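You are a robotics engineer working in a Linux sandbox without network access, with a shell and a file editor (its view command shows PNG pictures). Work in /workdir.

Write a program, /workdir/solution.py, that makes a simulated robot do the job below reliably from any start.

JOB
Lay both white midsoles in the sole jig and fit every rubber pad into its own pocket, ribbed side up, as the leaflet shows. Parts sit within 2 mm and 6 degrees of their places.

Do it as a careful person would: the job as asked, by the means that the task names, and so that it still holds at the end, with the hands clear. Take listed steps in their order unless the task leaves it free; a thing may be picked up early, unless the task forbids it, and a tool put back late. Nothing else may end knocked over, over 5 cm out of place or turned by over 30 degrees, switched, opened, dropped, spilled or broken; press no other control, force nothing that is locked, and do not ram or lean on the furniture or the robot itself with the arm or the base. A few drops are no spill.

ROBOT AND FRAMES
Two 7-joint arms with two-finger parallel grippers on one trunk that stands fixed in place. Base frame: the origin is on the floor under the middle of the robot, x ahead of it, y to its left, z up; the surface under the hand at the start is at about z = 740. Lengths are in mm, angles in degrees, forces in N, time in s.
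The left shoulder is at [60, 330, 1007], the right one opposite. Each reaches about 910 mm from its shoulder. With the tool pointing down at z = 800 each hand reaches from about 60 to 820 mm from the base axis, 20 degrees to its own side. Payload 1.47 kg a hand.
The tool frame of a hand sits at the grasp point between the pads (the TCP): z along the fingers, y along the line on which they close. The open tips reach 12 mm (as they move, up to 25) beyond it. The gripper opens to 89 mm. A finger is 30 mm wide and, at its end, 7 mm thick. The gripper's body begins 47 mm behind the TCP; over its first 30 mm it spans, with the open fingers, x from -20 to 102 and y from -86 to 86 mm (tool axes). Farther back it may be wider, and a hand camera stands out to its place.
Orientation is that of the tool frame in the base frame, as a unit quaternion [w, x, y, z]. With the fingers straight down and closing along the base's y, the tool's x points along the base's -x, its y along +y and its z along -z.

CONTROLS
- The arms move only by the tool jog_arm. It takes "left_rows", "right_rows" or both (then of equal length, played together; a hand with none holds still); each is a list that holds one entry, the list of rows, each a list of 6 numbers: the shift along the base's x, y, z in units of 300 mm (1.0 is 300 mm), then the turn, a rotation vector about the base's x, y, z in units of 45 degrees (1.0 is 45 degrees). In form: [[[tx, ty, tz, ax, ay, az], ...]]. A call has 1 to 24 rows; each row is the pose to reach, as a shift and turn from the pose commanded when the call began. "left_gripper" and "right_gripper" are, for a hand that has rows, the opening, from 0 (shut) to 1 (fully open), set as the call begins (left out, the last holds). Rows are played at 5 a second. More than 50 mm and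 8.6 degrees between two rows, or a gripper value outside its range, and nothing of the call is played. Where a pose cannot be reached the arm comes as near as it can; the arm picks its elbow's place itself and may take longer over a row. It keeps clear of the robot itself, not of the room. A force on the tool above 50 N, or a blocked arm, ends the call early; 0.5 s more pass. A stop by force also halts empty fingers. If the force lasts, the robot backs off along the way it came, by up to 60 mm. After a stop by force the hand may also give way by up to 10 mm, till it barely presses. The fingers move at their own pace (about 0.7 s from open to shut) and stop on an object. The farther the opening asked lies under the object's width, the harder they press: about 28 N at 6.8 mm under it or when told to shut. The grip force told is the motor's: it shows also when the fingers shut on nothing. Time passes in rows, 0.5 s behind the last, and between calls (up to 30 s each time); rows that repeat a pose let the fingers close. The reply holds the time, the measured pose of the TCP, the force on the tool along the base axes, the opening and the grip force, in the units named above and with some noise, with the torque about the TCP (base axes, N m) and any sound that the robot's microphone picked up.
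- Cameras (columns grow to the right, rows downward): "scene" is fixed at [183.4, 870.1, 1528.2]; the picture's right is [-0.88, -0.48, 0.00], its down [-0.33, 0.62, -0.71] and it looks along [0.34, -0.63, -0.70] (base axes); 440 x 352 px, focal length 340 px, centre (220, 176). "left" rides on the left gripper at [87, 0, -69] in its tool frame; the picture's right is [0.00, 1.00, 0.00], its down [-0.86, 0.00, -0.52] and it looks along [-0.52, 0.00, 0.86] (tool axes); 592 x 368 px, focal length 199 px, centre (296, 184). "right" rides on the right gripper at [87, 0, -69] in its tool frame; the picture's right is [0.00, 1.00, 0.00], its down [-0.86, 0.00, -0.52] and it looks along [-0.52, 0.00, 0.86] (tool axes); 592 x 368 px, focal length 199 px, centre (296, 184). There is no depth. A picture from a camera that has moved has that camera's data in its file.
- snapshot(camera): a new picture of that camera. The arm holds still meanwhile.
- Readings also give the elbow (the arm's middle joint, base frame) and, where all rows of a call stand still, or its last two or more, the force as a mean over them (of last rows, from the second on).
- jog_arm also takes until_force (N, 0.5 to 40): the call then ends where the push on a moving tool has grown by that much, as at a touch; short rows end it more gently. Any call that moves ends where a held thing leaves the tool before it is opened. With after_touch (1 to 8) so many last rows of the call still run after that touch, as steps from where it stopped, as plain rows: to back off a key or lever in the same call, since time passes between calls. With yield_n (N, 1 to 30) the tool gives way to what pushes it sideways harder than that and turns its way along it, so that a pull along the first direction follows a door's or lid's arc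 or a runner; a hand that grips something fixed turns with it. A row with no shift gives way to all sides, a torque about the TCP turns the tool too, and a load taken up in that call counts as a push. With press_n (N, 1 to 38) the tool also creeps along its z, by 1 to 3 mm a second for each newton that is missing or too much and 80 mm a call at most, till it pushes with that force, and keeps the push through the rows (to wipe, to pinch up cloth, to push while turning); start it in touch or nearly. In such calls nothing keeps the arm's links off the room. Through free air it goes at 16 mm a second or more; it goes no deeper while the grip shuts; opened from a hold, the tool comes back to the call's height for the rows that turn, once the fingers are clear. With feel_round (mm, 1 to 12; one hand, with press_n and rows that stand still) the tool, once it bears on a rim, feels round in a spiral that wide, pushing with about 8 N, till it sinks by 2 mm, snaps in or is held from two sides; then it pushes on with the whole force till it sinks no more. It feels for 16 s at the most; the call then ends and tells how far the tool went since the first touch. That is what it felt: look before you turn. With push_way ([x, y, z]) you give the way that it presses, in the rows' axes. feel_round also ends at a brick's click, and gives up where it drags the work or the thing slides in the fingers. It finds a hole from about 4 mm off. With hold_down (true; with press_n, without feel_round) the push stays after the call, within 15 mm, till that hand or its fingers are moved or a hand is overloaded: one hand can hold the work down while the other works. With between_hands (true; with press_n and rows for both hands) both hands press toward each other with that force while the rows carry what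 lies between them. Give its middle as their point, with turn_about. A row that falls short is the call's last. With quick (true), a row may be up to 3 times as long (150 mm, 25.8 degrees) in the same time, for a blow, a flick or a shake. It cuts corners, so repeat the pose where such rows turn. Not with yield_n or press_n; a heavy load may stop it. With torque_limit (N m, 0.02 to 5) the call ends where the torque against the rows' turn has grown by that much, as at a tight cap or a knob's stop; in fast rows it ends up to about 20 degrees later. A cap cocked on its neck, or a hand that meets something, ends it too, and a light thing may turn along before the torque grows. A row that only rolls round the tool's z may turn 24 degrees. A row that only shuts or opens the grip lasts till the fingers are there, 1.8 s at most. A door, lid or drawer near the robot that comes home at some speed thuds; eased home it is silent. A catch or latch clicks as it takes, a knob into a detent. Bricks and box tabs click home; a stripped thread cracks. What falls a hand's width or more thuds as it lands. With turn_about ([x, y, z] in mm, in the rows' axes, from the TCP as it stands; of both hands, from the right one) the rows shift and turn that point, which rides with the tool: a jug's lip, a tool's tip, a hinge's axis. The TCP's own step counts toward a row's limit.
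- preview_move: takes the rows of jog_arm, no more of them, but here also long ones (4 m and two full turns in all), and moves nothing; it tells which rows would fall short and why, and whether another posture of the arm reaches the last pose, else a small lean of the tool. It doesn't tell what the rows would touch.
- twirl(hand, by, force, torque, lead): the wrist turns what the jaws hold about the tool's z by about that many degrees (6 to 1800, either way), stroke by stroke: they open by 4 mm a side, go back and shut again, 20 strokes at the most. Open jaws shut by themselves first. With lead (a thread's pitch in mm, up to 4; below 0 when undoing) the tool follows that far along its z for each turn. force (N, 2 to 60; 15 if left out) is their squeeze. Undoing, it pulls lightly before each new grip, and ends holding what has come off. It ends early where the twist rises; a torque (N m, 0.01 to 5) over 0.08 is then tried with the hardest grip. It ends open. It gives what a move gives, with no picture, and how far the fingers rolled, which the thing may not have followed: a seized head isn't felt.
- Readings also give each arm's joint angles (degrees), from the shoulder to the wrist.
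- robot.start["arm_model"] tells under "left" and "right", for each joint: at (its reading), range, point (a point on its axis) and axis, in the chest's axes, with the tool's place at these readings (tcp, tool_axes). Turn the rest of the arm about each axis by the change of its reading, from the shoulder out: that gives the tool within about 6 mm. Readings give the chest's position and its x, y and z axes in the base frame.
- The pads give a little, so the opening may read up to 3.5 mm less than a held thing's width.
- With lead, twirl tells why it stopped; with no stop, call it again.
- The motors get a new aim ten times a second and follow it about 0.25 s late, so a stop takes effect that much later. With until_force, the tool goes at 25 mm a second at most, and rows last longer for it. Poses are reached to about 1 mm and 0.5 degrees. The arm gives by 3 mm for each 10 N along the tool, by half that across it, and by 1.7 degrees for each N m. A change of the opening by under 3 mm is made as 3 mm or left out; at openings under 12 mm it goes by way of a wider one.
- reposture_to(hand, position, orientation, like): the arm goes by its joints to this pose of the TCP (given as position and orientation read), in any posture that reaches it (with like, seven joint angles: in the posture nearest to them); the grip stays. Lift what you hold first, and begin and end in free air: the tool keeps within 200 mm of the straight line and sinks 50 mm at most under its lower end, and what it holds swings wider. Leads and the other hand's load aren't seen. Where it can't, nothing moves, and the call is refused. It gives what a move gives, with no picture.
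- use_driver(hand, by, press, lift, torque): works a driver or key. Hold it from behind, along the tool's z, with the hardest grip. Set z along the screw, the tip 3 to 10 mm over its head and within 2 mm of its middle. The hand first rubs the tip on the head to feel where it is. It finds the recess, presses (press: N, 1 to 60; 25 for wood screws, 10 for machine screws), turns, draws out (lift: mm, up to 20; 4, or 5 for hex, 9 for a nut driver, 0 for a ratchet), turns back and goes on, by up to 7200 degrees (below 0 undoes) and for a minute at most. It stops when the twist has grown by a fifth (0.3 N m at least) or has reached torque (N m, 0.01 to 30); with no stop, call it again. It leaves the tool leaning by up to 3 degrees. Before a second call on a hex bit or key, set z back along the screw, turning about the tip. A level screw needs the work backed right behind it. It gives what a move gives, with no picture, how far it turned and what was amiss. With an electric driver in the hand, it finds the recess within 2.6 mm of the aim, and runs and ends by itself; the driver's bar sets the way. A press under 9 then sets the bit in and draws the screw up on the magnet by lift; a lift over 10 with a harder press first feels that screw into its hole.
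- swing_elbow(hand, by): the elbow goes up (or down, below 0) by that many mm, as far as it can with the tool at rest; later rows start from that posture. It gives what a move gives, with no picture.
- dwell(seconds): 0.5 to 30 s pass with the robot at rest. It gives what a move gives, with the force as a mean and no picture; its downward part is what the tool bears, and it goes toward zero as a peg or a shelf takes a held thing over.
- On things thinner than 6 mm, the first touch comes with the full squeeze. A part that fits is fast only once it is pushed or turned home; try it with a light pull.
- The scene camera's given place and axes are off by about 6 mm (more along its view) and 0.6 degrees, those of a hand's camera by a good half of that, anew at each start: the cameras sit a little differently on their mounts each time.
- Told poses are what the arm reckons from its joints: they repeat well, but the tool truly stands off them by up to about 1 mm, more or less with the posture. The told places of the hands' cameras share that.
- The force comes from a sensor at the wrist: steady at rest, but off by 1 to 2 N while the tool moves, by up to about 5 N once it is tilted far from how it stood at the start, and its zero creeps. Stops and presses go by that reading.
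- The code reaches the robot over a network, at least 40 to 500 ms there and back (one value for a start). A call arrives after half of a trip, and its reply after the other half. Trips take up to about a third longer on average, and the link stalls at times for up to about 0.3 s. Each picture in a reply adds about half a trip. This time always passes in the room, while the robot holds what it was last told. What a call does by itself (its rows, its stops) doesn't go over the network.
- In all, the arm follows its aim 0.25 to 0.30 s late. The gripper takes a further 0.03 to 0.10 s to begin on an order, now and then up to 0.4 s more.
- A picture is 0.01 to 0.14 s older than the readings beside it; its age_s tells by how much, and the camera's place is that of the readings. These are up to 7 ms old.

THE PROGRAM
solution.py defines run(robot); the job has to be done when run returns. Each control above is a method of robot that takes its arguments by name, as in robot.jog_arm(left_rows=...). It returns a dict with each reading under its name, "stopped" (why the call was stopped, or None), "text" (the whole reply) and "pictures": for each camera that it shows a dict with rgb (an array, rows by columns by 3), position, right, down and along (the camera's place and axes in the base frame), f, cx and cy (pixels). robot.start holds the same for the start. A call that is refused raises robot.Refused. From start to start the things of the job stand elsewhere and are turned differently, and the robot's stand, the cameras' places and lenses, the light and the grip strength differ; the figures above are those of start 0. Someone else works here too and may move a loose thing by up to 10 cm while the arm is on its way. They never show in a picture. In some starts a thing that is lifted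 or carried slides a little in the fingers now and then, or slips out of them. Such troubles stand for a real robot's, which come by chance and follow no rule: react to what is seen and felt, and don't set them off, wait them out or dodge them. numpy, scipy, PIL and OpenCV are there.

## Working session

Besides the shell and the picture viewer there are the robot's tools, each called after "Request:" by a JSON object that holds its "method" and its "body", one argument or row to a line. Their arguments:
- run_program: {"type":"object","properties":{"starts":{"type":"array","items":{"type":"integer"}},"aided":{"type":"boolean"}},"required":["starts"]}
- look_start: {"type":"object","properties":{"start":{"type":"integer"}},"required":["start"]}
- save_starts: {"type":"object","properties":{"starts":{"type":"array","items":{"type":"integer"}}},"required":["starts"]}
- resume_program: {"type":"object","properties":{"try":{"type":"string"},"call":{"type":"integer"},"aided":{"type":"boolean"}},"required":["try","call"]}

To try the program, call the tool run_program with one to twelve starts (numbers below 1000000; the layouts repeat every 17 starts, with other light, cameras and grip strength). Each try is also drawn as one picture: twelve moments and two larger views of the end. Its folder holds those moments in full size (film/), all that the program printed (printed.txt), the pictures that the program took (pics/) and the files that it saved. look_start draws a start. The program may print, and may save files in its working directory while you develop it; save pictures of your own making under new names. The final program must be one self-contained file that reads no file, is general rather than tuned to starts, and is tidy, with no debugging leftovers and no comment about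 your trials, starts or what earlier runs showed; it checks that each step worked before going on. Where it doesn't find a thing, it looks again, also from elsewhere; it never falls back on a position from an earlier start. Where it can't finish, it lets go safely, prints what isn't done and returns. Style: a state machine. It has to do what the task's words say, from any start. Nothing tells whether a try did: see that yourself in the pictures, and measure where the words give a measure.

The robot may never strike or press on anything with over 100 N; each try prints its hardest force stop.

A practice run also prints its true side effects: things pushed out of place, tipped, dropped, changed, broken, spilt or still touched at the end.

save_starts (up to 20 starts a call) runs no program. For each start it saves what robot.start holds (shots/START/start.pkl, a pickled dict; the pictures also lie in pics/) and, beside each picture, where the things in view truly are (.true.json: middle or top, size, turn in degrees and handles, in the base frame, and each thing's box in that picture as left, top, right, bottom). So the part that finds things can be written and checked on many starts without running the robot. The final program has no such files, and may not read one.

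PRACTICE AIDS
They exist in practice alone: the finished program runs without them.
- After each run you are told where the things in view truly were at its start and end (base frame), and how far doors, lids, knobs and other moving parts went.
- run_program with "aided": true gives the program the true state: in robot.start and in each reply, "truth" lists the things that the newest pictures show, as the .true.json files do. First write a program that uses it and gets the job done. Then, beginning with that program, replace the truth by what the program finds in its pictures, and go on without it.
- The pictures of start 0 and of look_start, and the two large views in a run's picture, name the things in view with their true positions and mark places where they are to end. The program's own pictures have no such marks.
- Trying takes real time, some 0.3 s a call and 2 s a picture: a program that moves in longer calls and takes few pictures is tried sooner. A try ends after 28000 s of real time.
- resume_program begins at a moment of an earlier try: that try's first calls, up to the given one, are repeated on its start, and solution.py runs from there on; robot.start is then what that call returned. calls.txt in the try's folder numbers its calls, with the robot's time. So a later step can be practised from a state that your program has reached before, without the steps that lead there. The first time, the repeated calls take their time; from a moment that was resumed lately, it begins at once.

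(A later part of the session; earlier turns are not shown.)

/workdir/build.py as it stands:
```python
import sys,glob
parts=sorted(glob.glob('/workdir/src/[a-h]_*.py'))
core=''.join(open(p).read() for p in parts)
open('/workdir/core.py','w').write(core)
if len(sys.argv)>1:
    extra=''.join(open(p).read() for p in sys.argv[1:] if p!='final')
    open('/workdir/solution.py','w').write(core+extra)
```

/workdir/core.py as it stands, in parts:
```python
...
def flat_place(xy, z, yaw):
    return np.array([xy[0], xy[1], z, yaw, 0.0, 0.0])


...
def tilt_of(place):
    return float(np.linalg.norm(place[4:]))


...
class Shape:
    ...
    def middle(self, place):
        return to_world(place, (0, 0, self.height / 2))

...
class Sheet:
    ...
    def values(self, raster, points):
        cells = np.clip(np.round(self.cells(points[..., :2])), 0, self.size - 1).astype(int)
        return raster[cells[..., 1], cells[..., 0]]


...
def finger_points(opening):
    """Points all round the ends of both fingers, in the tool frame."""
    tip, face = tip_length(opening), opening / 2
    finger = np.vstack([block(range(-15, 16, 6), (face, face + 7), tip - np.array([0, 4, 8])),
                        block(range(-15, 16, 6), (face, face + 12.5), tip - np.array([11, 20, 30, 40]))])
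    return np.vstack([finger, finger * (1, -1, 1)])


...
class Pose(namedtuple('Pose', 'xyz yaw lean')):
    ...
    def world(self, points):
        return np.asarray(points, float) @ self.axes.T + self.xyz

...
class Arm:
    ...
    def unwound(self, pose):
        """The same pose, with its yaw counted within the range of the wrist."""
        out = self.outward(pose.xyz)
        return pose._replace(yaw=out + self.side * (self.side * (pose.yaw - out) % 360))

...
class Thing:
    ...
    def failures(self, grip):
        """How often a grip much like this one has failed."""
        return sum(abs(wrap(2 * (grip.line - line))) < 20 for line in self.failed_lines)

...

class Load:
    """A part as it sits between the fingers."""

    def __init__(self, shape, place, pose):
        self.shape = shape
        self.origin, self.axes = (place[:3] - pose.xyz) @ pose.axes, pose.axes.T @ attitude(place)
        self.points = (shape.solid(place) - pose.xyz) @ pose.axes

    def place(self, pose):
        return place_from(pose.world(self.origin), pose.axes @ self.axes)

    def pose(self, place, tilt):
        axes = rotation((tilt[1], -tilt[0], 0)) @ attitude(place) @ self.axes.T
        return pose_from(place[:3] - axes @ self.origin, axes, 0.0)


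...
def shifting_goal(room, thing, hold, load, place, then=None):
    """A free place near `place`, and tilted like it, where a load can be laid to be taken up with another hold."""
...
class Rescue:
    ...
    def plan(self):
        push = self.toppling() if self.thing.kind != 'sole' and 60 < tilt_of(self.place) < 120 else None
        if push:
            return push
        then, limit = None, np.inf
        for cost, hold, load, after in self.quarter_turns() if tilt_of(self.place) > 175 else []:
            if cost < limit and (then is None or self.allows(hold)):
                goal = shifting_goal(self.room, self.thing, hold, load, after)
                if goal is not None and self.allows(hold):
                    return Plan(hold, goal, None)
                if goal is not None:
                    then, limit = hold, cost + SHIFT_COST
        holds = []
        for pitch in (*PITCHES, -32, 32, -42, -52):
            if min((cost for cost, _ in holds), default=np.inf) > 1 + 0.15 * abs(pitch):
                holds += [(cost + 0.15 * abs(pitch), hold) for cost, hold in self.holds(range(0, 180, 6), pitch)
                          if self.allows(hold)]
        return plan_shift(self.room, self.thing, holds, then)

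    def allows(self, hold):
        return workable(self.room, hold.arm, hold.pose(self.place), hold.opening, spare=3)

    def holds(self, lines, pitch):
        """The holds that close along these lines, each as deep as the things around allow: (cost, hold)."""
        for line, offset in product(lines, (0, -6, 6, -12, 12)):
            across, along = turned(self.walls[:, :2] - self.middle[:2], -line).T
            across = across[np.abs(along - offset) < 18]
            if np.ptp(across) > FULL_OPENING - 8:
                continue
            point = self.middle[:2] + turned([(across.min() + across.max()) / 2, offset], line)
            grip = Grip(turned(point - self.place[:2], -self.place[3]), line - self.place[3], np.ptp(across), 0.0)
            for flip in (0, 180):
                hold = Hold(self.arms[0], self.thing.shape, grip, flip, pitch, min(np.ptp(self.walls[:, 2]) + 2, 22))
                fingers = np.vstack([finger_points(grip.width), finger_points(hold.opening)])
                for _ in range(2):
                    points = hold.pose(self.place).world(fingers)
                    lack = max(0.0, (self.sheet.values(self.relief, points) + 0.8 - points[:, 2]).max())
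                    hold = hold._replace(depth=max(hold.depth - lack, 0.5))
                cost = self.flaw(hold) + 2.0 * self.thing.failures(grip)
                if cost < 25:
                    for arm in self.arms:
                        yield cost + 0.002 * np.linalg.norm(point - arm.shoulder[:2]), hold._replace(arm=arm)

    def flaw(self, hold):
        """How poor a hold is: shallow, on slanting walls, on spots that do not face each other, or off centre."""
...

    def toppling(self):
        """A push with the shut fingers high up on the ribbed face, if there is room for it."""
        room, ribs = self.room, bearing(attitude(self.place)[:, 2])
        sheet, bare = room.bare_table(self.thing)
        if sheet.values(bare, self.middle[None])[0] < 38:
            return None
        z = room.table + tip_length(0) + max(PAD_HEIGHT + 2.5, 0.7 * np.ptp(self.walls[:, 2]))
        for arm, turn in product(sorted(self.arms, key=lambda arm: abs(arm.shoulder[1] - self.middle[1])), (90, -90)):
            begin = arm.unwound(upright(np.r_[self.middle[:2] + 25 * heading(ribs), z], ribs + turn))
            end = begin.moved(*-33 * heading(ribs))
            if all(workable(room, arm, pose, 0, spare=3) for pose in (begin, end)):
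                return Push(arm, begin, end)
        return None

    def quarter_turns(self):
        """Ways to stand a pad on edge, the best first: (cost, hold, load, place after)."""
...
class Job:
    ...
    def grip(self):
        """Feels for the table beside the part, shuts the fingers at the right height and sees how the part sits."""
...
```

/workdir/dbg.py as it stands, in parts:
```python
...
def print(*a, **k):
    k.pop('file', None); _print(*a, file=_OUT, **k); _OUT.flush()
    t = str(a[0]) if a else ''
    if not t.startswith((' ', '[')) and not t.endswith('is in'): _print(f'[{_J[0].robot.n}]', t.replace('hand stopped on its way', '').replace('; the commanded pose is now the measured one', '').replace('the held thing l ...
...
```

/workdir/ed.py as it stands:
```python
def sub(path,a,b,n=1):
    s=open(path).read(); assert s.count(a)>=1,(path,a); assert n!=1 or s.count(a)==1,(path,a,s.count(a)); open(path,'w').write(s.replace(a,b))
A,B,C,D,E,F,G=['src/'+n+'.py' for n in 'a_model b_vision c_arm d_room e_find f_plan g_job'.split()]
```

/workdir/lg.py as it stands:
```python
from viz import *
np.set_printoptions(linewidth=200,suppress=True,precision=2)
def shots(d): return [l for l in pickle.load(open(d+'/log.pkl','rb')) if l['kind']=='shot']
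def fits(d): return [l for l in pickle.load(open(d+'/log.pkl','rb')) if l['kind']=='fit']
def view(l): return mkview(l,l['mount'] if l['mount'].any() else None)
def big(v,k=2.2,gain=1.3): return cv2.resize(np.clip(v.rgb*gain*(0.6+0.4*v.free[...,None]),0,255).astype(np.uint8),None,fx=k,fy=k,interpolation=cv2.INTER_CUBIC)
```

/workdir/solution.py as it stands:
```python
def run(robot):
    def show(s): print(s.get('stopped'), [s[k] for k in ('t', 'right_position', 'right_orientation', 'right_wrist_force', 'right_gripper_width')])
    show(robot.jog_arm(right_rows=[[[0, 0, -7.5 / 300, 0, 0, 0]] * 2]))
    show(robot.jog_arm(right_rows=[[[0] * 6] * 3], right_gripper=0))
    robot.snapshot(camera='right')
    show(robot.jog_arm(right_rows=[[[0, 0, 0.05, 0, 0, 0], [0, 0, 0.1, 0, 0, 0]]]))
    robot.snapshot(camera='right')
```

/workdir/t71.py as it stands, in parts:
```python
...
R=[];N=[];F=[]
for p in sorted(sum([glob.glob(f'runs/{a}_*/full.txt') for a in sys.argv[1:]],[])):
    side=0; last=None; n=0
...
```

```bash
cd /workdir && grep -H "found sole" runs/*/full.txt | sed 's/runs\///; s/\/full.txt//' | cut -c1-150; echo; grep -lE "carry: .*\n" runs/0{39,45,46}_*/printed.txt | wc -l; for f in runs/0{39,45,46}_*/printed.txt; do n=$(awk '/sole . .* is in|sole .. is in/{c++} c<2 && !/is in/{print}' $f | cut -c1-70 | tr '\n' '|'); [ -n "$n" ] && echo "$f $n"; done | cut -c1-330
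```

```text
016_start3:found sole True astray True at [592.0, 214.0, 761.0] tilt 0 in 7s; truth ([0.0, -0.0, 0.0], 0)
016_start3:found sole True astray True at [591.0, 105.0, 761.0] tilt 0 in 6s; truth ([-0.0, -0.0, 0.0], 0)
016_start4:found sole True astray True at [593.0, -95.0, 761.0] tilt 0 in 7s; truth ([-1.0, 1.0, 0.0], 0)
016_start4:found sole True astray True at [593.0, 14.0, 761.0] tilt 0 in 6s; truth ([-1.0, -0.0, -0.0], 0)
017_start4:found sole True astray False at [586.0, -225.0, 749.0] tilt 0 in 7s; truth ([-0.0, 0.0, -0.0], 0)
018_start7:found sole True astray False at [625.0, 203.0, 749.0] tilt 0 in 11s; truth ([-0.0, -1.0, 0.0], 0)
021_start11:found sole True astray True at [557.0, -160.0, 763.0] tilt 24 in 8s; truth ([1.0, -1.0, 0.0], 25)
021_start11:found sole True astray True at [566.0, -178.0, 757.0] tilt 9 in 8s; truth ([0.0, -1.0, 0.0], 10)
021_start11:found sole True astray False at [523.0, -220.0, 749.0] tilt 0 in 7s; truth ([-0.0, -0.0, -0.0], 0)
021_start16:found sole True astray True at [600.0, -66.0, 763.0] tilt 24 in 8s; truth ([-0.0, -0.0, 0.0], 24)
021_start16:found sole True astray True at [603.0, -75.0, 757.0] tilt 10 in 8s; truth ([0.0, 0.0, 0.0], 10)
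021_start16:found sole True astray False at [597.0, -137.0, 749.0] tilt 0 in 6s; truth ([-0.0, 0.0, 0.0], 0)
031_start32:found sole False astray True at [525.0, 17.0, 749.0] tilt 0 in 9s; truth ([23.0, -70.0, 15.0], 26)
031_start32:found sole True astray True at [549.0, -53.0, 764.0] tilt 25 in 7s; truth ([-1.0, 0.0, -0.0], 26)
031_start32:found sole True astray True at [553.0, -75.0, 756.0] tilt 7 in 8s; truth ([-1.0, 0.0, -0.0], 8)
031_start32:found sole True astray False at [558.0, -116.0, 749.0] tilt 0 in 8s; truth ([-1.0, 0.0, -0.0], 0)
032_start34:found sole True astray True at [591.0, 214.0, 761.0] tilt 0 in 12s; truth ([1.0, 0.0, 0.0], 0)
032_start35:found sole True astray True at [592.0, 64.0, 761.0] tilt 0 in 13s; truth ([-0.0, -0.0, 0.0], 0)
032_start36:found sole True astray True at [592.0, 56.0, 760.0] tilt 0 in 15s; truth ([-0.0, 0.0, 1.0], 0)
032_start37:found sole True astray True at [592.0, 106.0, 760.0] tilt 0 in 15s; truth ([0.0, -0.0, 1.0], 0)
035_start114:found sole True astray True at [577.0, -17.0, 760.0] tilt 0 in 23s; truth ([-0.0, -1.0, 1.0], 0)
035_start116:found sole True astray True at [598.0, 146.0, 774.0] tilt 0 in 9s; truth ([0.0, -0.0, 1.0], 0)
035_start116:found sole True astray False at [600.0, 240.0, 749.0] tilt 0 in 13s; truth ([1.0, -0.0, 0.0], 0)
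043_start123:found sole True astray False at [584.0, -227.0, 749.0] tilt 0 in 12s; truth ([0.0, -1.0, 0.0], 0)
043_start123:found sole True astray False at [581.0, 195.0, 749.0] tilt 0 in 12s; truth ([-1.0, 0.0, 0.0], 0)
047_start2066:found sole True astray True at [535.0, -63.0, 768.0] tilt 4 in 9s; truth ([-0.0, 0.0, 0.0], 4)
047_start2066:found sole True astray False at [581.0, -196.0, 749.0] tilt 0 in 7s; truth ([0.0, 0.0, -0.0], 0)
048_start143:found sole True astray False at [630.0, 195.0, 749.0] tilt 0 in 10s; truth ([-1.0, -0.0, -0.0], 0)

14
runs/039_start2027/printed.txt gauge_bed: the jig is no longer where it was|
runs/039_start2028/printed.txt gauge_bed: the jig is no longer where it was|
runs/039_start2029/printed.txt approach: the sole is no longer where it was|
runs/039_start2032/printed.txt calibrate: the jig is not felt where it was seen|
runs/039_start2033/printed.txt carry: the grip on the sole has changed|
runs/039_start2035/printed.txt carry: the right hand stopped on its way (stopped in row 7 (right hand|
runs/045_start2045/printed.txt carry: the left hand stopped on its way (stopped in row 3 (left hand):|
runs/045_start2048/printed.txt calibrate: the jig is not felt where it was seen|carry: the left hand stopped on its way (stopped in row 6 (left hand):|
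runs/046_start2066/printed.txt carry: the right hand stopped on its way (stopped in row 7 (right hand|rescue: the sole is not between the fingers as it should be|grep: warning: stray \ before n
```

```bash
cd /workdir && for d in 021_start11 021_start16 031_start32; do echo == $d; grep -n -A22 -m1 -E "found sole True astray True" runs/$d/full.txt | grep -vE "fit |truth [a-z]" | cut -c1-170; done; sed -n '/^class SoleFinder/,/^class \|^# ---/p' src/e_find.py | head -70
```

```text
== 021_start11
30:found sole True astray True at [557.0, -160.0, 763.0] tilt 24 in 8s; truth ([1.0, -1.0, 0.0], 25)
31-[71 t=151] rescue sole -1 at [557.4, -156.6, 754.7, 270.2, 2.7, 23.8] right line -174 w 74.9 flip 180 pitch 0 depth 22.0 -> None [540.0, -219.6, 754.9, 263.9, 2.7, 23.
32-     touch [569.8, -164.7, 785.0] f [-0.3, 0.0, 0.2] w 88.8 NONE
33-     STOP jog_arm stopped in row 1 (right hand): the held thing left the tool; the commanded pose is now the measured one
34-rescue: the sole is not between the fingers as it should be
35-[76 t=174] recover 
36-[77 t=176] choose 
37-[77 t=176] search 
38-found sole True astray True at [566.0, -178.0, 757.0] tilt 9 in 8s; truth ([0.0, -1.0, 0.0], 10)
39-[84 t=188] rescue sole -1 at [565.7, -176.9, 747.9, 258.4, -1.9, 9.3] right line -186 w 61.1 flip 180 pitch 8 depth 19.5 -> None [520.0, -219.6, 748.1, 255.0, -1.9, 9.
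40-     touch [555.7, -178.4, 776.0] f [-0.1, -0.1, 0.2] w 73.3 NONE
41-     touch [555.9, -178.6, 775.1] f [-0.1, -0.1, 0.3] w 73.3 NONE
42-[88 t=209] carry 
43-[90 t=212] lay_down 
44-     touch [510.6, -220.7, 791.9] f [-0.4, -0.1, -0.1] w 57.8 NONE
45-     touch [510.9, -220.4, 773.0] f [-0.2, -0.2, 0.9] w 57.1 
46-[94 t=222] choose 
47-[94 t=222] search 
48-found sole True astray False at [523.0, -220.0, 749.0] tilt 0 in 7s; truth ([-0.0, -0.0, -0.0], 0)
49-[101 t=235] locate 
50-[103 t=243] gauge_bed 
52-[105 t=247] approach sole -1 at [523.4, -219.7, 740.0, 251.6, 0.0, 0.0] right line 0 w 54.1 flip 0 pitch 0 depth 12.0 -> -1 [592.1, -94.1, 752.0, 269.7, 0.0, 0.0]
== 021_start16
32:found sole True astray True at [600.0, -66.0, 763.0] tilt 24 in 8s; truth ([-0.0, -0.0, 0.0], 24)
33-[71 t=169] rescue sole -1 at [600.5, -62.2, 754.6, 270.5, 2.7, 23.5] right line -174 w 75.0 flip 0 pitch 0 depth 22.0 -> None [560.0, -120.5, 754.5, 91.8, 2.7, 23.5]
34-     touch [611.9, -70.1, 783.8] f [-0.3, -0.5, -0.5] w 87.1 NONE
35-rescue: the right hand stopped on its way (not there)
36-[79 t=205] recover 
37-[80 t=206] choose 
38-[80 t=206] search 
39-found sole True astray True at [603.0, -75.0, 757.0] tilt 10 in 8s; truth ([0.0, 0.0, 0.0], 10)
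40-[87 t=221] rescue sole -1 at [603.0, -73.6, 748.0, 260.3, -1.6, 9.7] right line -164 w 73.2 flip 0 pitch 0 depth 19.6 -> None [600.0, -140.5, 747.8, 104.3, -1.6, 9.7]
41-     touch [609.8, -86.3, 769.8] f [0.0, -0.5, -0.3] w 87.1 NONE
42-[91 t=245] carry 
43-[94 t=253] lay_down 
44-     touch [588.0, -131.4, 786.2] f [0.2, -0.7, -0.6] w 71.3 NONE
45-     touch [588.5, -131.2, 770.0] f [-0.1, -0.5, -0.2] w 70.8 
46-[98 t=265] choose 
47-[98 t=265] search 
48-found sole True astray False at [597.0, -137.0, 749.0] tilt 0 in 6s; truth ([-0.0, 0.0, 0.0], 0)
49-[105 t=280] locate 
50-[107 t=289] gauge_bed 
52-[110 t=298] approach sole -1 at [597.5, -137.0, 739.7, 104.5, 0.0, 0.0] right line 0 w 54.1 flip 180 pitch 0 depth 12.0 -> -1 [592.0, 5.2, 751.7, 270.1, 0.0, 0.0]
54-[112 t=304] grip 
== 031_start32
88:found sole True astray True at [549.0, -53.0, 764.0] tilt 25 in 7s; truth ([-1.0, 0.0, -0.0], 26)
89-[159 t=350] rescue sole -1 at [549.6, -49.3, 756.2, 273.7, 2.9, 24.8] right line -178 w 75.0 flip 0 pitch 0 depth 22.0 -> None [540.0, -117.8, 755.8, 92.7, 2.9, 24.8]
90-     touch [562.1, -55.2, 786.1] f [0.2, 0.8, 0.1] w 88.7 NONE
91-rescue: the right hand stopped on its way (short of its goal)
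92-[165 t=376] recover 
93-[166 t=377] choose 
94-[166 t=377] search 
95-found sole True astray True at [553.0, -75.0, 756.0] tilt 7 in 8s; truth ([-1.0, 0.0, -0.0], 8)
96-[173 t=390] rescue sole -1 at [552.7, -74.3, 747.5, 256.4, -2.4, 6.8] right line -160 w 77.0 flip 0 pitch 0 depth 18.7 -> None [560.0, -117.8, 747.2, 101.9, -2.4, 6.8]
97-     touch [566.0, -89.1, 769.4] f [0.5, 0.9, -0.3] w 86.8 NONE
98-[177 t=411] carry 
99-[180 t=419] lay_down 
100-     touch [541.8, -110.8, 786.1] f [0.0, 0.5, -0.4] w 74.3 NONE
101-     touch [542.0, -110.7, 769.4] f [0.5, 0.7, -0.6] w 74.0 
102-[184 t=429] choose 
103-[184 t=429] search 
104-found sole True astray False at [558.0, -116.0, 749.0] tilt 0 in 8s; truth ([-1.0, 0.0, -0.0], 0)
105-[191 t=442] locate 
106-[193 t=451] gauge_bed 
107-      reposture_to [-19.4, -3.9, 1.0, 124.1, 0.0, 60.0, 92.4] 457.1
109-[197 t=461] approach sole -1 at [558.5, -116.8, 740.2, 103.0, 0.0, 0.0] left line 0 w 54.1 flip 0 pitch 0 depth 12.0 -> -1 [525.0, 16.8, 752.2, 270.6, 0.0, 0.0]
class SoleFinder(Finder):
    height = 210

    def right_side_up(self):
        return tilt_of(self.thing.place) < 45

    def find(self):
        thing = self.thing
        starts = [match_part(view, thing.shape, Sheet(self.near, 240, self.room.table + top, 2.5), range(0, 360, 5))
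                  for view in self.views for top in (20, 32, 44)]
        for _ in range(3):
            fit = max((fit_edges(self.views, thing.shape.edges, start, (8, 8, 8, 4, 8, 8), (10, 7, 5, 3, 2, 1.5))
                       for start in starts), key=lambda fit: fit.quality * min(fit.count, 500))
            starts = [fit.place + (0, 0, 0, 0, 0, roll) for roll in (0, -12, 12)]
        if fit.quality > 0.5:
            thing.place = fit.place
            thing.astray = not self.lies_level()
        return fit.quality > 0.5


def sharp_edges(view):
    """For each pixel, how much of a sharp edge it is (0 to 1), as a vector across it. A shadow's edge is soft."""
    logs = np.log(view.rgb + 8)
    fine, coarse = (np.stack(np.gradient(blur(logs, sigma), axis=(1, 0)), 3) for sigma in (0.9, 2.6))
    size = np.linalg.norm(fine, axis=3, keepdims=True) + 1e-6
    strength = np.clip((size - np.linalg.norm(coarse, axis=3, keepdims=True)) / 0.04, 0, 1)
    clearest = strength.argmax(2)[:, :, None]
    return np.take_along_axis(fine * strength / size, clearest, 2)[:, :, 0] * view.free[..., None]


def resting_poses(shape):
    """The ways in which a pad can rest on a level top, on a face or on edge: (axes, height of its middle)."""
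    poses = [(np.diag([way, 1.0, way]), shape.height / 2) for way in (1, -1)]
    hull = hull_of(shape.outline)
    for corner, after, normal in zip(hull, np.roll(hull, -1, 0), side_normals(hull)):
        if np.linalg.norm(after - corner) > 6:
            poses.append((rotation((90, 0, 0)) @ rotation((0, 0, -90 - bearing(normal))), corner @ normal))
    return poses


class PadFinder(Finder):
```

```bash
cd /workdir && cat src/d_room.py && sed -n '/^class Finder/,/^class SoleFinder/p' src/e_find.py
```

```text
# ---------------------------------------------------------------- the room and ways through it

CRUISE = 46.0  # above the table: clears the jig with soles and pads in it
WORK_AREA_X, WORK_AREA = 520.0, (295.0, 410.0)  # the middle and half the size of where parts may be laid down
NO_LOAD = np.zeros((0, 3))


class Thing:
    """A loose part. Until a pad has been seen from near, only its kind and rough position are known.

    One that has fallen is astray: it may lie tilted, upside down or on top of something.
    """

    def __init__(self, kind, place, side=None, score=1.0):
        self.kind, self.place, self.origin, self.side, self.score = kind, place, place, side, score
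        self.astray, self.failed_lines, self.tried_pitches = False, [], []

    @property
    def shape(self):
        return shape_of(self.kind, self.side or 1)

    @property
    def solid(self):
        if self.side is None:
            ring = self.shape.radius * np.array([heading(-angle) for angle in range(0, 360, 30)])
            return self.place[:3] + np.vstack([at_height(ring, 0), at_height(ring, self.shape.height)])
        return self.shape.solid(self.place)

    def is_like(self, other):
        return self.kind == other.kind and apart(self.place, other.place)[0] < 25

    def failures(self, grip):
        """How often a grip much like this one has failed."""
        return sum(abs(wrap(2 * (grip.line - line))) < 20 for line in self.failed_lines)

    def read_as_overturned(self):
        """A part has the same outline as its mirror image turned upside down."""
        self.place = self.shape.place_around(self.shape.middle(self.place), attitude(self.place) * (-1, 1, -1))
        self.side = self.side if self.kind in ALIKE else -self.side


class Room:
    """What is known of the table and the things on it."""

    def __init__(self):
        self.table, self.jig, self.middle, self.leaflet = 740.0, None, None, None
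        self.loose, self.lookalikes, self.soles, self.fitted, self.blocked_spots = [], [], {}, set(), []

    def open_sides(self, kind):
        return [side for side in SIDES if (kind, side) not in self.fitted]

    def own_side(self, thing):
        """The side that a part belongs to. Of two pads that are alike, the left one goes to the left midsole."""
        if thing.kind not in ALIKE:
            return thing.side
        twin = next((other.origin for other in self.loose if other.kind == thing.kind and other is not thing), self.jig)
        return self.open_sides(thing.kind)[0 if thing.origin[1] > twin[1] else -1]

    def seat(self, kind, side):
        """The place where a part belongs."""
        if kind == 'sole':
            return shifted(self.jig, shape_of(kind, side).seat, JIG_HEIGHT)
        return shifted(self.soles[side], shape_of(kind, side).seat, SOLE_HEIGHT - POCKET_DEPTH)

    def hide_fitted(self, view, kinds, but=None):
        for kind, side in self.fitted - {but}:
            if kind in kinds:
                view.hide(shape_of(kind, side).solid(self.seat(kind, side), 0 if kind == 'sole' else POCKET_DEPTH), 1)

    def obstacles(self, but):
        """Outlines and heights of all that lies on the table."""
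        jig, solids = shape_of('jig'), [thing.solid for thing in self.loose if thing is not but]
        found = [(solid[:, :2], solid[:, 2].max()) for solid in solids]
        found += [(self.jig[:2] + turned(grown(bed, 7), self.jig[3]), self.table + 35) for bed in jig.beds.values()]
        return [*found, (jig.footprint(self.jig), self.table + JIG_HEIGHT)]

    def relief(self, sheet, but):
        """The height of what is known to lie on each cell of a sheet."""
        jig = shape_of('jig')
        tops = [(self.jig, jig.outline, JIG_HEIGHT), *((self.jig, pin, JIG_HEIGHT + PIN_HEIGHT) for pin in jig.pins)]
        for side, place in self.soles.items():
            sole = shape_of('sole', side)
            tops.append((place, sole.outline, SOLE_HEIGHT))
            tops += [(place, pocket, SOLE_HEIGHT - POCKET_DEPTH + PAD_HEIGHT * ((kind, side) in self.fitted))
                     for kind, pocket in sole.pockets.items()]
        tops = [to_world(place, at_height(outline, z)) for place, outline, z in tops]
        tops += [np.split(thing.solid, 2)[1] for thing in self.loose if thing is not but]
        heights = np.full((sheet.size,) * 2, self.table)
        for top in tops:
            fill(heights, sheet.cells(top[:, :2]), top[:, 2].max())
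        return heights

    def finger_gap(self, pose, opening, but):
        """How much room the fingers have beside them."""
        points = pose.world(finger_points(opening))
        return min(gap_outside(outline, points[points[:, 2] < top + 2]).min(initial=99.0)
                   for outline, top in self.obstacles(but))

    def bare_table(self, but):
        """A sheet over the work area, and for each of its cells how far the bare table reaches around it."""
        middle = np.array([WORK_AREA_X, self.middle[1]])
        sheet = Sheet(middle, max(WORK_AREA) + 10, self.table, 2.0)
        outlines = [outline for outline, _ in self.obstacles(but)] + [xy + box(30, 30) for xy in self.blocked_spots]
        if self.leaflet is not None:
            outlines.append(self.leaflet_solid()[:, :2])
        bare = np.zeros((sheet.size,) * 2, np.uint8)
        fill(bare, sheet.cells(middle + box(*WORK_AREA)), 1)
        for outline in outlines:
            fill(bare, sheet.cells(hull_of(outline)), 0)
        return sheet, cv2.distanceTransform(bare, cv2.DIST_L2, 5) * sheet.cell

    def leaflet_solid(self):
        ridge = LEAFLET_HEIGHT / np.tan(np.radians(LEAFLET_LEAN))
        ends = (-LEAFLET_WIDTH / 2, LEAFLET_WIDTH / 2)
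        return to_world(self.leaflet, np.vstack([block(ends, (0, LEAFLET_DEPTH), (0,)),
                                                 block(ends, (ridge,), (LEAFLET_HEIGHT,))]))

    def leaflet_gap(self, points):
        if self.leaflet is None:
            return np.inf
        x, y, z = ((points - self.leaflet[:3]) @ attitude(self.leaflet)).T
        c, s = heading(LEAFLET_LEAN)
        return np.max([z * c - y * s, np.abs(x) - LEAFLET_WIDTH / 2, z - LEAFLET_HEIGHT, y - LEAFLET_DEPTH], 0).min()

    def clear(self, pose, opening, load=NO_LOAD, margin=10.0):
        """Whether the hand and its load keep off the leaflet, and the hand's body above all that lies on the table."""
        bulk = pose.world(HAND_BULK)
        rest = pose.world(np.vstack([*finger_solids(opening), load]))
        over_jig = self.jig is None or np.linalg.norm(bulk[:, :2] - self.jig[:2], axis=1) < 200
        return ((bulk[:, 2] > self.table + np.where(over_jig, 42, 28 if self.open_sides('sole') else 17)).all()
                and self.leaflet_gap(np.vstack([bulk, rest])) > margin)

    def lifted(self, pose, opening, load=NO_LOAD, extra=0.0):
        lowest = min(pose.xyz[2] - pose.overhang(opening), pose.world(load)[:, 2].min(initial=np.inf))
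        cruise = max([self.table + CRUISE, *(thing.solid[:, 2].max() + 10 for thing in self.loose if thing.astray)])
        return pose.moved(z=max(0.0, cruise + extra - lowest))

    def route(self, arm, goal, opening, load=NO_LOAD):
        """A way up, across and down to the goal, drawn back toward the robot where the leaflet is in the way."""
        first, last = (self.lifted(pose, opening, load) for pose in (arm.aim, goal))
        ways = []
        for back in (0, 50, 100, 170, 250):
            limit = max(max(first.xyz[0], last.xyz[0]) - back, min(first.xyz[0], last.xyz[0]) - back / 2, 400)
            corners = [first, *(pose.moved(x=min(0, limit - pose.xyz[0])) for pose in (first, last)), last]
            across = [self.lifted(pose, opening, load) for a, b in zip(corners, corners[1:])
                      if a.gap_to(b) > 0.01 for pose in a.steps_to(b, 35, 7.5)]
            if all(self.clear(pose, opening, load, 6) for pose in across):
                ways.append([first, *across, goal])
                if all(min(arm.slack(pose)) > -8 for pose in across):
                    return ways[-1]
        return ways[0] if ways else None

    def sight(self, arm, target, height, ahead, yaws=None):
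        """The pose from which the hand's camera has the target best in view, and what speaks against it."""
        out = heading(arm.outward(target))
        if yaws is None:
            yaws = arm.outward(target) + arm.side * np.arange(30, 331, 30)
        best = None, np.inf
        for lean, back, yaw in product((0, 16, 32, 44), (0, 30, 60, 100, 150), yaws):
            cost = back + 1.2 * lean + 0.06 * abs(yaw - arm.aim.yaw)
            if cost >= best[1]:
                continue
            pose = Pose(np.zeros(3), yaw, lean * out)
            eye = target + np.r_[-ahead * heading(yaw) - back * out, height]
            pose = self.lifted(pose.moved(*(eye - pose.world(arm.eye))), FULL_OPENING / 2)
            right, down, along = arm.lens @ ((target - pose.world(arm.eye)) @ pose.axes)
            in_view = (abs(right) < 0.9 * along and -0.72 * along < down < 0.15 * along
                       and self.leaflet_gap(np.linspace(pose.world(arm.eye), target, 12)) > 4)
            if in_view and arm.reaches(pose) and self.clear(pose, FULL_OPENING, margin=14):
                best = pose, cost
        return best

class Finder:
    """Finds a part that is astray, in pictures taken from several sides of where it is believed to be."""

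    def __init__(self, room, thing):
        self.room, self.thing, self.views = room, thing, []
        self.sheet = Sheet(thing.place, 150, room.table, 1.5)
        self.relief = room.relief(self.sheet, thing)
        self.near = np.r_[thing.place[:2], self.sheet.values(self.relief, thing.place[None])[0] + 8]

    def add(self, view):
        room, thing = self.room, self.thing
        room.hide_fitted(view, [thing.kind])
        for other in (*room.loose, *room.lookalikes):
            if other.kind == thing.kind and other is not thing:
                view.hide(other.solid)
        if room.leaflet is not None:
            view.hide(room.leaflet_solid())
        self.views.append(view)

    def lies_level(self):
        """Whether the part lies flat on the bare table, either way up; its place is then set exactly so."""
        thing, shape, table = self.thing, self.thing.shape, self.room.table
        middle = shape.middle(thing.place)
        outline = at_height(along_outline(grown(shape.outline, -1), 3)[0], shape.height / 2)
        level = (abs(attitude(thing.place)[2, 2]) > 0.75 and middle[2] < table + shape.height / 2 + 4
                 and self.sheet.values(self.relief, to_world(thing.place, outline)).max() < table + 1)
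        if level:
            if tilt_of(thing.place) > 90:
                thing.read_as_overturned()
            thing.place = flat_place(middle, table, thing.place[3])
        return level


class SoleFinder(Finder):
```

```bash
cd /workdir && for d in 021_start11 021_start16 031_start32 047_start2066 035_start116 035_start114; do echo == $d; grep -n -B7 -m1 -E "found sole" runs/$d/full.txt | grep -vE "fit |truth [a-z]" | cut -c1-130; python - <<EOF
from lg import *
print(sorted(shots('runs/$d')[-1].keys()))
EOF
done
```

```text
== 021_start11
24-[60 t=132] carry 
25-     STOP jog_arm stopped in row 7 (right hand): the held thing left the tool; the commanded pose is now the measured one
26-carry: the right hand stopped on its way (stopped in row 7 (right hand): the held thing left the tool; the commanded pose is no
27-[62 t=135] recover 
28-[64 t=138] choose 
29-[64 t=138] search 
30:found sole True astray True at [557.0, -160.0, 763.0] tilt 24 in 8s; truth ([1.0, -1.0, 0.0], 25)
['call', 'fitted', 'hand', 'jig', 'kind', 'leaflet', 'load', 'lookalikes', 'loose', 'mount', 'pic', 'reply', 'side', 'soles', 'state', 'table', 'thing', 'told', 'truth']
== 021_start16
26-[60 t=147] carry 
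27-     STOP jog_arm stopped in row 7 (left hand): the held thing left the tool; the commanded pose is now the measured one
28-carry: the left hand stopped on its way (stopped in row 7 (left hand): the held thing left the tool; the commanded pose is now 
29-[62 t=151] recover 
30-[64 t=154] choose 
31-[64 t=154] search 
32:found sole True astray True at [600.0, -66.0, 763.0] tilt 24 in 8s; truth ([-0.0, -0.0, 0.0], 24)
['call', 'fitted', 'hand', 'jig', 'kind', 'leaflet', 'load', 'lookalikes', 'loose', 'mount', 'pic', 'reply', 'side', 'soles', 'state', 'table', 'thing', 'told', 'truth']
== 031_start32
73-[123 t=258] carry 
74-     STOP jog_arm stopped in row 7 (left hand): the held thing left the tool; the commanded pose is now the measured one
75-carry: the left hand stopped on its way (stopped in row 7 (left hand): the held thing left the tool; the commanded pose is now 
76-[125 t=261] recover 
77-[127 t=263] choose 
78-[127 t=263] search 
79:found sole False astray True at [525.0, 17.0, 749.0] tilt 0 in 9s; truth ([23.0, -70.0, 15.0], 26)
['call', 'fitted', 'hand', 'jig', 'kind', 'leaflet', 'load', 'lookalikes', 'loose', 'mount', 'pic', 'reply', 'side', 'soles', 'state', 'table', 'thing', 'told', 'truth']
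== 047_start2066
38-[90 t=204] carry 
39-     STOP jog_arm stopped in row 8 (right hand): the held thing left the tool; the commanded pose is now the measured one
40-carry: the right hand stopped on its way (stopped in row 8 (right hand): the held thing left the tool; the commanded pose is no
41-[92 t=208] recover 
42-[94 t=210] choose 
43-[94 t=210] search 
44:found sole True astray True at [535.0, -63.0, 768.0] tilt 4 in 9s; truth ([-0.0, 0.0, 0.0], 4)
['call', 'fitted', 'hand', 'jig', 'kind', 'leaflet', 'load', 'lookalikes', 'loose', 'mount', 'pic', 'reply', 'side', 'soles', 'state', 'table', 'thing', 'told', 'truth']
== 035_start116
76-[112 t=216] carry 
77-     STOP jog_arm stopped in row 7 (left hand): the held thing left the tool; the commanded pose is now the measured one
78-carry: the left hand stopped on its way (stopped in row 7 (left hand): the held thing left the tool; the commanded pose is now 
79-[114 t=220] recover 
80-[116 t=222] choose 
81-[116 t=222] search 
82:found sole True astray True at [598.0, 146.0, 774.0] tilt 0 in 9s; truth ([0.0, -0.0, 1.0], 0)
['call', 'fitted', 'hand', 'jig', 'kind', 'leaflet', 'load', 'lookalikes', 'loose', 'mount', 'pic', 'reply', 'side', 'soles', 'state', 'table', 'thing', 'told', 'truth']
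== 035_start114
79-[134 t=280] carry 
80-     STOP jog_arm stopped in row 7 (right hand): the held thing left the tool; the commanded pose is now the measured one
81-carry: the right hand stopped on its way (stopped in row 7 (right hand): the held thing left the tool; the commanded pose is no
82-[136 t=284] recover 
83-[138 t=286] choose 
84-[138 t=286] search 
85:found sole True astray True at [577.0, -17.0, 760.0] tilt 0 in 23s; truth ([-0.0, -1.0, 1.0], 0)
['call', 'fitted', 'hand', 'jig', 'kind', 'leaflet', 'load', 'lookalikes', 'loose', 'mount', 'pic', 'reply', 'side', 'soles', 'state', 'table', 'thing', 'told', 'truth']
```

```bash
cd /workdir && cat > e2.py <<'EOF'
from ed import *
sub(F, '''class Load:
    """A part as it sits between the fingers."""
''', '''class LeaningHold(Hold):
    """A hold in which the hand leans as the part does. The fingers open wider, since they come down at a slant."""

    @property
    def opening(self):
        return min(self.grip.width + 26, FULL_OPENING)

    def pose(self, place):
        level = flat_place(place, place[2], place[3])
        return self.arm.unwound(Load(self.shape, level, super().pose(level)).pose(place, (0, 0)))


class Load:
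    """A part as it sits between the fingers."""
''')
sub(F, '''        push = self.toppling() if self.thing.kind != 'sole' and 60 < tilt_of(self.place) < 120 else None
        if push:
            return push
        then, limit = None, np.inf
        for cost, hold, load, after in self.quarter_turns() if tilt_of(self.place) > 175 else []:
''', '''        tilt, then, limit = tilt_of(self.place), None, np.inf
        if self.thing.kind == 'sole':
            direct = self.levelling() if 5 < tilt < 45 else None
        else:
            direct = self.toppling() if 60 < tilt < 120 else None
        if direct:
            return direct
        for cost, hold, load, after in self.quarter_turns() if tilt > 175 else []:
''')
sub(F, '''                fingers = np.vstack([finger_points(grip.width), finger_points(hold.opening)])
                for _ in range(2):
                    points = hold.pose(self.place).world(fingers)
                    lack = max(0.0, (self.sheet.values(self.relief, points) + 0.8 - points[:, 2]).max())
                    hold = hold._replace(depth=max(hold.depth - lack, 0.5))
                cost = self.flaw(hold) + 2.0 * self.thing.failures(grip)
''', '''                hold = self.within_room(hold)
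                cost = self.flaw(hold) + 2.0 * self.thing.failures(grip)
''')
sub(F, '''    def holds(self, lines, pitch):
        """The holds that close along these lines, each as deep as the things around allow: (cost, hold)."""
''', '''    def within_room(self, hold):
        """The hold, no deeper than the things around allow."""
        fingers = np.vstack([finger_points(hold.grip.width), finger_points(hold.opening)])
        for _ in range(2):
            points = hold.pose(self.place).world(fingers)
            lack = max(0.0, (self.sheet.values(self.relief, points) + 0.8 - points[:, 2]).max())
            hold = hold._replace(depth=max(hold.depth - lack, 0.5))
        return hold

    def holds(self, lines, pitch):
        """The holds that close along these lines: (cost, hold)."""
''')
sub(F, '''    def toppling(self):
''', '''    def levelling(self):
        """A move that takes a leaning midsole square by its waist and lays it down level, if there is room for it."""
        shape, level = self.thing.shape, flat_place(self.place, self.room.table, self.place[3])
        for arm, flip in product(self.nearer_arm_first(), (0, 180)):
            hold = self.within_room(LeaningHold(arm, shape, shape.grips[0], flip, 0, SEAT_DEPTHS['sole']))
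            if hold.depth > 7 and not self.thing.failures(hold.grip) and self.allows(hold):
                goal = shifting_goal(self.room, self.thing, hold, Load(shape, self.place, hold.pose(self.place)), level)
                if goal is not None:
                    return Plan(hold, goal, None)
        return None

    def toppling(self):
''')
sub(F, "product(sorted(self.arms, key=lambda arm: abs(arm.shoulder[1] - self.middle[1])), (90, -90)):", "product(self.nearer_arm_first(), (90, -90)):")
sub(F, '''    def allows(self, hold):
''', '''    def nearer_arm_first(self):
        return sorted(self.arms, key=lambda arm: abs(arm.shoulder[1] - self.middle[1]))

    def allows(self, hold):
''')
EOF
python e2.py && cat > stop_soles.py <<'EOF'
_choose = Job.choose
def _c(self):
    if ('sole', self.thing.side) in self.room.fitted: return self.finish
    return _choose(self)
_c.__name__ = 'choose'
Job.choose = _c
Job.finish = lambda self: None
EOF
python res.py 021_start11 64 "j.thing.place=flat_place(j.arm.pose.xyz,room.table,j.thing.place[3]); j.lose()" stop_soles.py
```

```text
(no output)
```

Request:
{"method": "resume_program", "body": {
  "try": "021_start11",
  "call": 64,
  "aided": true
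}}

```text
start 11: the program ran to its end; ended at 243 s after 46 calls; force stops 0; side effects: none; picture: runs/054_start11/film.png
truly, at the start (base frame, mm): sole jig middle [590.0, -40.0, 753.0], turned -90.0 degrees; midsole middle [512.0, 182.0, 749.0], turned -85.0 degrees; heel pad middle [390.0, 42.0, 745.0], turned 60.0 degrees; arch plate middle [705.0, 132.0, 745.0], turned -124.0 degrees; inner ball pad middle [901.0, -300.0, 745.0], turned 122.0 degrees; outer ball pad middle [408.0, 271.0, 745.0], turned -10.0 degrees; flex pad middle [657.0, -422.0, 745.0], turned 9.0 degrees; toe pad middle [530.0, 353.0, 745.0], turned 120.0 degrees; midsole middle [508.0, -234.0, 749.0], turned -100.0 degrees; heel pad middle [506.0, -414.0, 745.0], turned 153.0 degrees; arch plate middle [470.0, -331.0, 745.0], turned -90.0 degrees; inner ball pad middle [803.0, 237.0, 745.0], turned 68.0 degrees; outer ball pad middle [664.0, -279.0, 745.0], turned 163.0 degrees; flex pad middle [702.0, 223.0, 745.0], turned -115.0 degrees; toe pad middle [339.0, -404.0, 745.0], turned -88.0 degrees
truly, at the end (base frame, mm): sole jig middle [590.0, -40.0, 753.0], turned -90.0 degrees; midsole middle [512.0, 182.0, 749.0], turned -85.0 degrees; heel pad middle [390.0, 42.0, 745.0], turned 60.0 degrees; arch plate middle [705.0, 132.0, 745.0], turned -124.0 degrees; inner ball pad middle [901.0, -300.0, 745.0], turned 122.0 degrees; outer ball pad middle [408.0, 271.0, 745.0], turned -10.0 degrees; flex pad middle [657.0, -422.0, 745.0], turned 9.0 degrees; toe pad middle [530.0, 353.0, 745.0], turned 120.0 degrees; midsole middle [593.0, -95.0, 761.0], turned -90.0 degrees; heel pad middle [506.0, -414.0, 745.0], turned 153.0 degrees; arch plate middle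 [470.0, -331.0, 745.0], turned -90.0 degrees; inner ball pad middle [803.0, 237.0, 745.0], turned 68.0 degrees; outer ball pad middle [664.0, -279.0, 745.0], turned 163.0 degrees; flex pad middle [702.0, 223.0, 745.0], turned -115.0 degrees; toe pad middle [339.0, -404.0, 745.0], turned -88.0 degrees; heel lift middle [500.0, 478.0, 743.0], turned -88.0 degrees
[8] found sole True astray True at [557.0, -160.0, 763.0] tilt 24 in 9s; truth
[26] found sole True astray False at [541.0, -220.0, 749.0] tilt 0 in 9s; truth
```

```bash
cd /workdir && cut -c1-200 runs/054_start11/full.txt | head -40; python res.py 021_start16 64 "j.thing.place=flat_place(j.arm.pose.xyz,room.table,j.thing.place[3]); j.lose()" stop_soles.py
```

```text
[0 t=138] choose table 740.03 jig [590.8, -39.9, 740.0, 269.7] leaflet [793.5, -43.0, 740.0, -90.0] [('sole', 1.0, [512.0, 182.0]), ('sole', 1.0, [575.0, -100.0]), ('arch', 1.0, [708.0, 132.0]), ('arc
[0 t=138] search 
     keys ['stopped', 'text', 'taken', 'truth', 'pictures']
found sole True astray True at [557.0, -160.0, 763.0] tilt 24 in 9s; truth ([1.0, -1.0, 0.0], 25)
[8 t=152] rescue sole -1 at [557.6, -156.7, 754.5, 270.3, 2.7, 23.9] right line 0 w 54.1 flip 0 pitch 0 depth 12.0 -> None [540.0, -219.9, 740.0, 264.0, 0.0, 0.0]
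     STOPTEXT 10 None
     touch [539.2, -173.7, 803.9] f [0.6, -1.1, 0.1] w 79.5 NONE
     touch [539.7, -174.1, 777.5] f [0.4, -1.0, 0.2] w 79.5 NONE
[12 t=176] carry 
[14 t=180] lay_down 
     touch [522.1, -224.4, 798.3] f [0.1, -0.1, -0.2] w 54.5 NONE
     touch [522.0, -224.2, 768.7] f [0.0, -0.3, -0.1] w 54.5 NONE
     STOPTEXT 17 stopped in row 3 (right hand): the force on the tool changed by as much as was asked; the commanded pose now lies on the row's line, as far along as the tool got
     touch [523.0, -223.9, 767.7] f [0.1, -0.2, 0.5] w 54.5 
[19 t=193] choose 
[19 t=193] search 
found sole True astray False at [541.0, -220.0, 749.0] tilt 0 in 9s; truth ([-1.0, -0.0, -0.0], 0)
[26 t=206] locate 
[28 t=216] gauge_bed 
     fit fit_beds q 0.99 n 361 mis 0.03 d [0.1, -0.2, -0.0, 0.0, -0.0, -0.0]
[30 t=221] approach sole -1 at [540.3, -220.0, 740.0, 264.2, 0.0, 0.0] right line 0 w 54.1 flip 0 pitch 0 depth 12.0 -> -1 [592.1, -94.1, 752.0, 269.7, 0.0, 0.0]
     fit approach q 0.96 n 528 mis 0.07 d [0.1, 0.2, -0.0, 0.0, 0.0, -0.0]
[32 t=223] grip 
     touch [522.2, -224.0, 759.8] f [-0.2, -0.4, 0.8] w 66.0 
     truth midsole off [-0.5, -1.3, -0.0] tilt 0 z [740.0, 758.0]
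     fit fit_held q 0.77 n 468 mis 0.25 d [0.0, -0.0, -0.0, 0.2, -0.0, -0.0]
[37 t=231] carry 
[39 t=234] aim 
     truth midsole off [-0.3, -0.0, -0.8] tilt 0 z [785.0, 804.0]
     fit fit_held q 0.96 n 469 mis 0.03 d [0.0, -0.0, -0.8, 0.1, 0.2, 0.0]
     fit fit_beds q 1.0 n 131 mis 0.02 d [-0.0, 0.1, -0.0, -0.0, -0.0, -0.0]
[40 t=234] insert want [575.18, -100.03, 781.23] tilt 0 w 54.5
     touch [575.7, -100.0, 780.8] f [-0.1, -0.3, 0.6] w 54.5 
[42 t=240] check 
     truth midsole off [52.5, 124.7, 12.0] tilt 0 z [752.0, 770.0]
     fit refit_sole q 0.97 n 529 mis 0.06 d [0.7, 0.1, -0.0, -0.1, 0.0, -0.0]
sole -1 is in
```

Request:
{"method": "resume_program", "body": {
  "try": "021_start16",
  "call": 64,
  "aided": true
}}

```text
start 16: the program ran to its end; ended at 291 s after 51 calls; force stops 0; side effects: none; picture: runs/055_start16/film.png
truly, at the start (base frame, mm): sole jig middle [590.0, 60.0, 753.0], turned -90.0 degrees; midsole middle [580.0, 253.0, 749.0], turned -92.0 degrees; heel pad middle [588.0, 436.0, 745.0], turned 133.0 degrees; arch plate middle [481.0, 372.0, 745.0], turned 122.0 degrees; inner ball pad middle [682.0, -243.0, 745.0], turned 102.0 degrees; outer ball pad middle [439.0, 268.0, 745.0], turned 82.0 degrees; flex pad middle [500.0, -269.0, 745.0], turned 41.0 degrees; toe pad middle [810.0, 387.0, 745.0], turned 11.0 degrees; midsole middle [616.0, -120.0, 749.0], turned -94.0 degrees; heel pad middle [387.0, -153.0, 745.0], turned 69.0 degrees; arch plate middle [392.0, -221.0, 745.0], turned -115.0 degrees; inner ball pad middle [709.0, 389.0, 745.0], turned 86.0 degrees; outer ball pad middle [756.0, -270.0, 745.0], turned 23.0 degrees; flex pad middle [379.0, 484.0, 745.0], turned -146.0 degrees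; toe pad middle [843.0, -177.0, 745.0], turned 172.0 degrees
truly, at the end (base frame, mm): sole jig middle [590.0, 60.0, 753.0], turned -90.0 degrees; midsole middle [580.0, 253.0, 749.0], turned -92.0 degrees; heel pad middle [588.0, 436.0, 745.0], turned 133.0 degrees; arch plate middle [481.0, 372.0, 745.0], turned 122.0 degrees; inner ball pad middle [682.0, -243.0, 745.0], turned 102.0 degrees; outer ball pad middle [439.0, 268.0, 745.0], turned 82.0 degrees; flex pad middle [500.0, -269.0, 745.0], turned 41.0 degrees; toe pad middle [810.0, 387.0, 745.0], turned 11.0 degrees; midsole middle [593.0, 6.0, 761.0], turned -90.0 degrees; heel pad middle [387.0, -153.0, 745.0], turned 69.0 degrees; arch plate middle [392.0, -221.0, 745.0], turned -115.0 degrees; inner ball pad middle [709.0, 389.0, 745.0], turned 86.0 degrees; outer ball pad middle [756.0, -270.0, 745.0], turned 23.0 degrees; flex pad middle [379.0, 484.0, 745.0], turned -146.0 degrees; toe pad middle [843.0, -177.0, 745.0], turned 172.0 degrees; leaflet middle [866.0, 87.0, 873.0], turned -97.0 degrees
[9] found sole True astray True at [600.0, -66.0, 762.0] tilt 24 in 9s; truth
[29] found sole True astray False at [600.0, -120.0, 749.0] tilt 0 in 9s; truth
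```

```bash
cd /workdir && cut -c1-200 runs/055_start16/full.txt | sed -n 3,20p; python res.py 047_start2066 88 "j.thing.place=flat_place(j.arm.pose.xyz,room.table,j.thing.place[3]); j.lose()" stop_soles.py
```

```text
      reposture_to [-17.8, -4.1, -0.7, 124.5, -0.1, 59.7, 85.3] 157.7
     keys ['stopped', 'text', 'taken', 'truth', 'pictures']
found sole True astray True at [600.0, -66.0, 762.0] tilt 24 in 9s; truth ([0.0, 0.0, 1.0], 24)
[9 t=173] rescue sole -1 at [600.3, -62.6, 754.1, 270.3, 2.7, 23.6] right line 0 w 54.1 flip 0 pitch 0 depth 12.0 -> None [600.0, -120.5, 739.7, 265.2, 0.0, 0.0]
     STOPTEXT 13 None
     touch [582.1, -79.3, 803.4] f [-0.1, -0.3, -0.1] w 80.1 NONE
     touch [582.4, -79.1, 777.1] f [-0.2, -0.5, -0.2] w 80.1 NONE
[15 t=205] carry 
[17 t=209] lay_down 
     touch [582.9, -125.4, 796.6] f [-0.2, -0.5, -0.6] w 53.9 NONE
     touch [583.1, -125.1, 766.9] f [0.0, -0.4, -0.7] w 53.9 NONE
     STOPTEXT 20 stopped in row 3 (right hand): the force on the tool changed by as much as was asked; the commanded pose now lies on the row's line, as far along as the tool got
     touch [583.4, -124.8, 766.9] f [-0.2, -0.6, -0.3] w 53.9 
[22 t=224] choose 
[22 t=224] search 
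found sole True astray False at [600.0, -120.0, 749.0] tilt 0 in 9s; truth ([1.0, 0.0, 0.0], 0)
[29 t=239] locate 
[31 t=250] gauge_bed 
```

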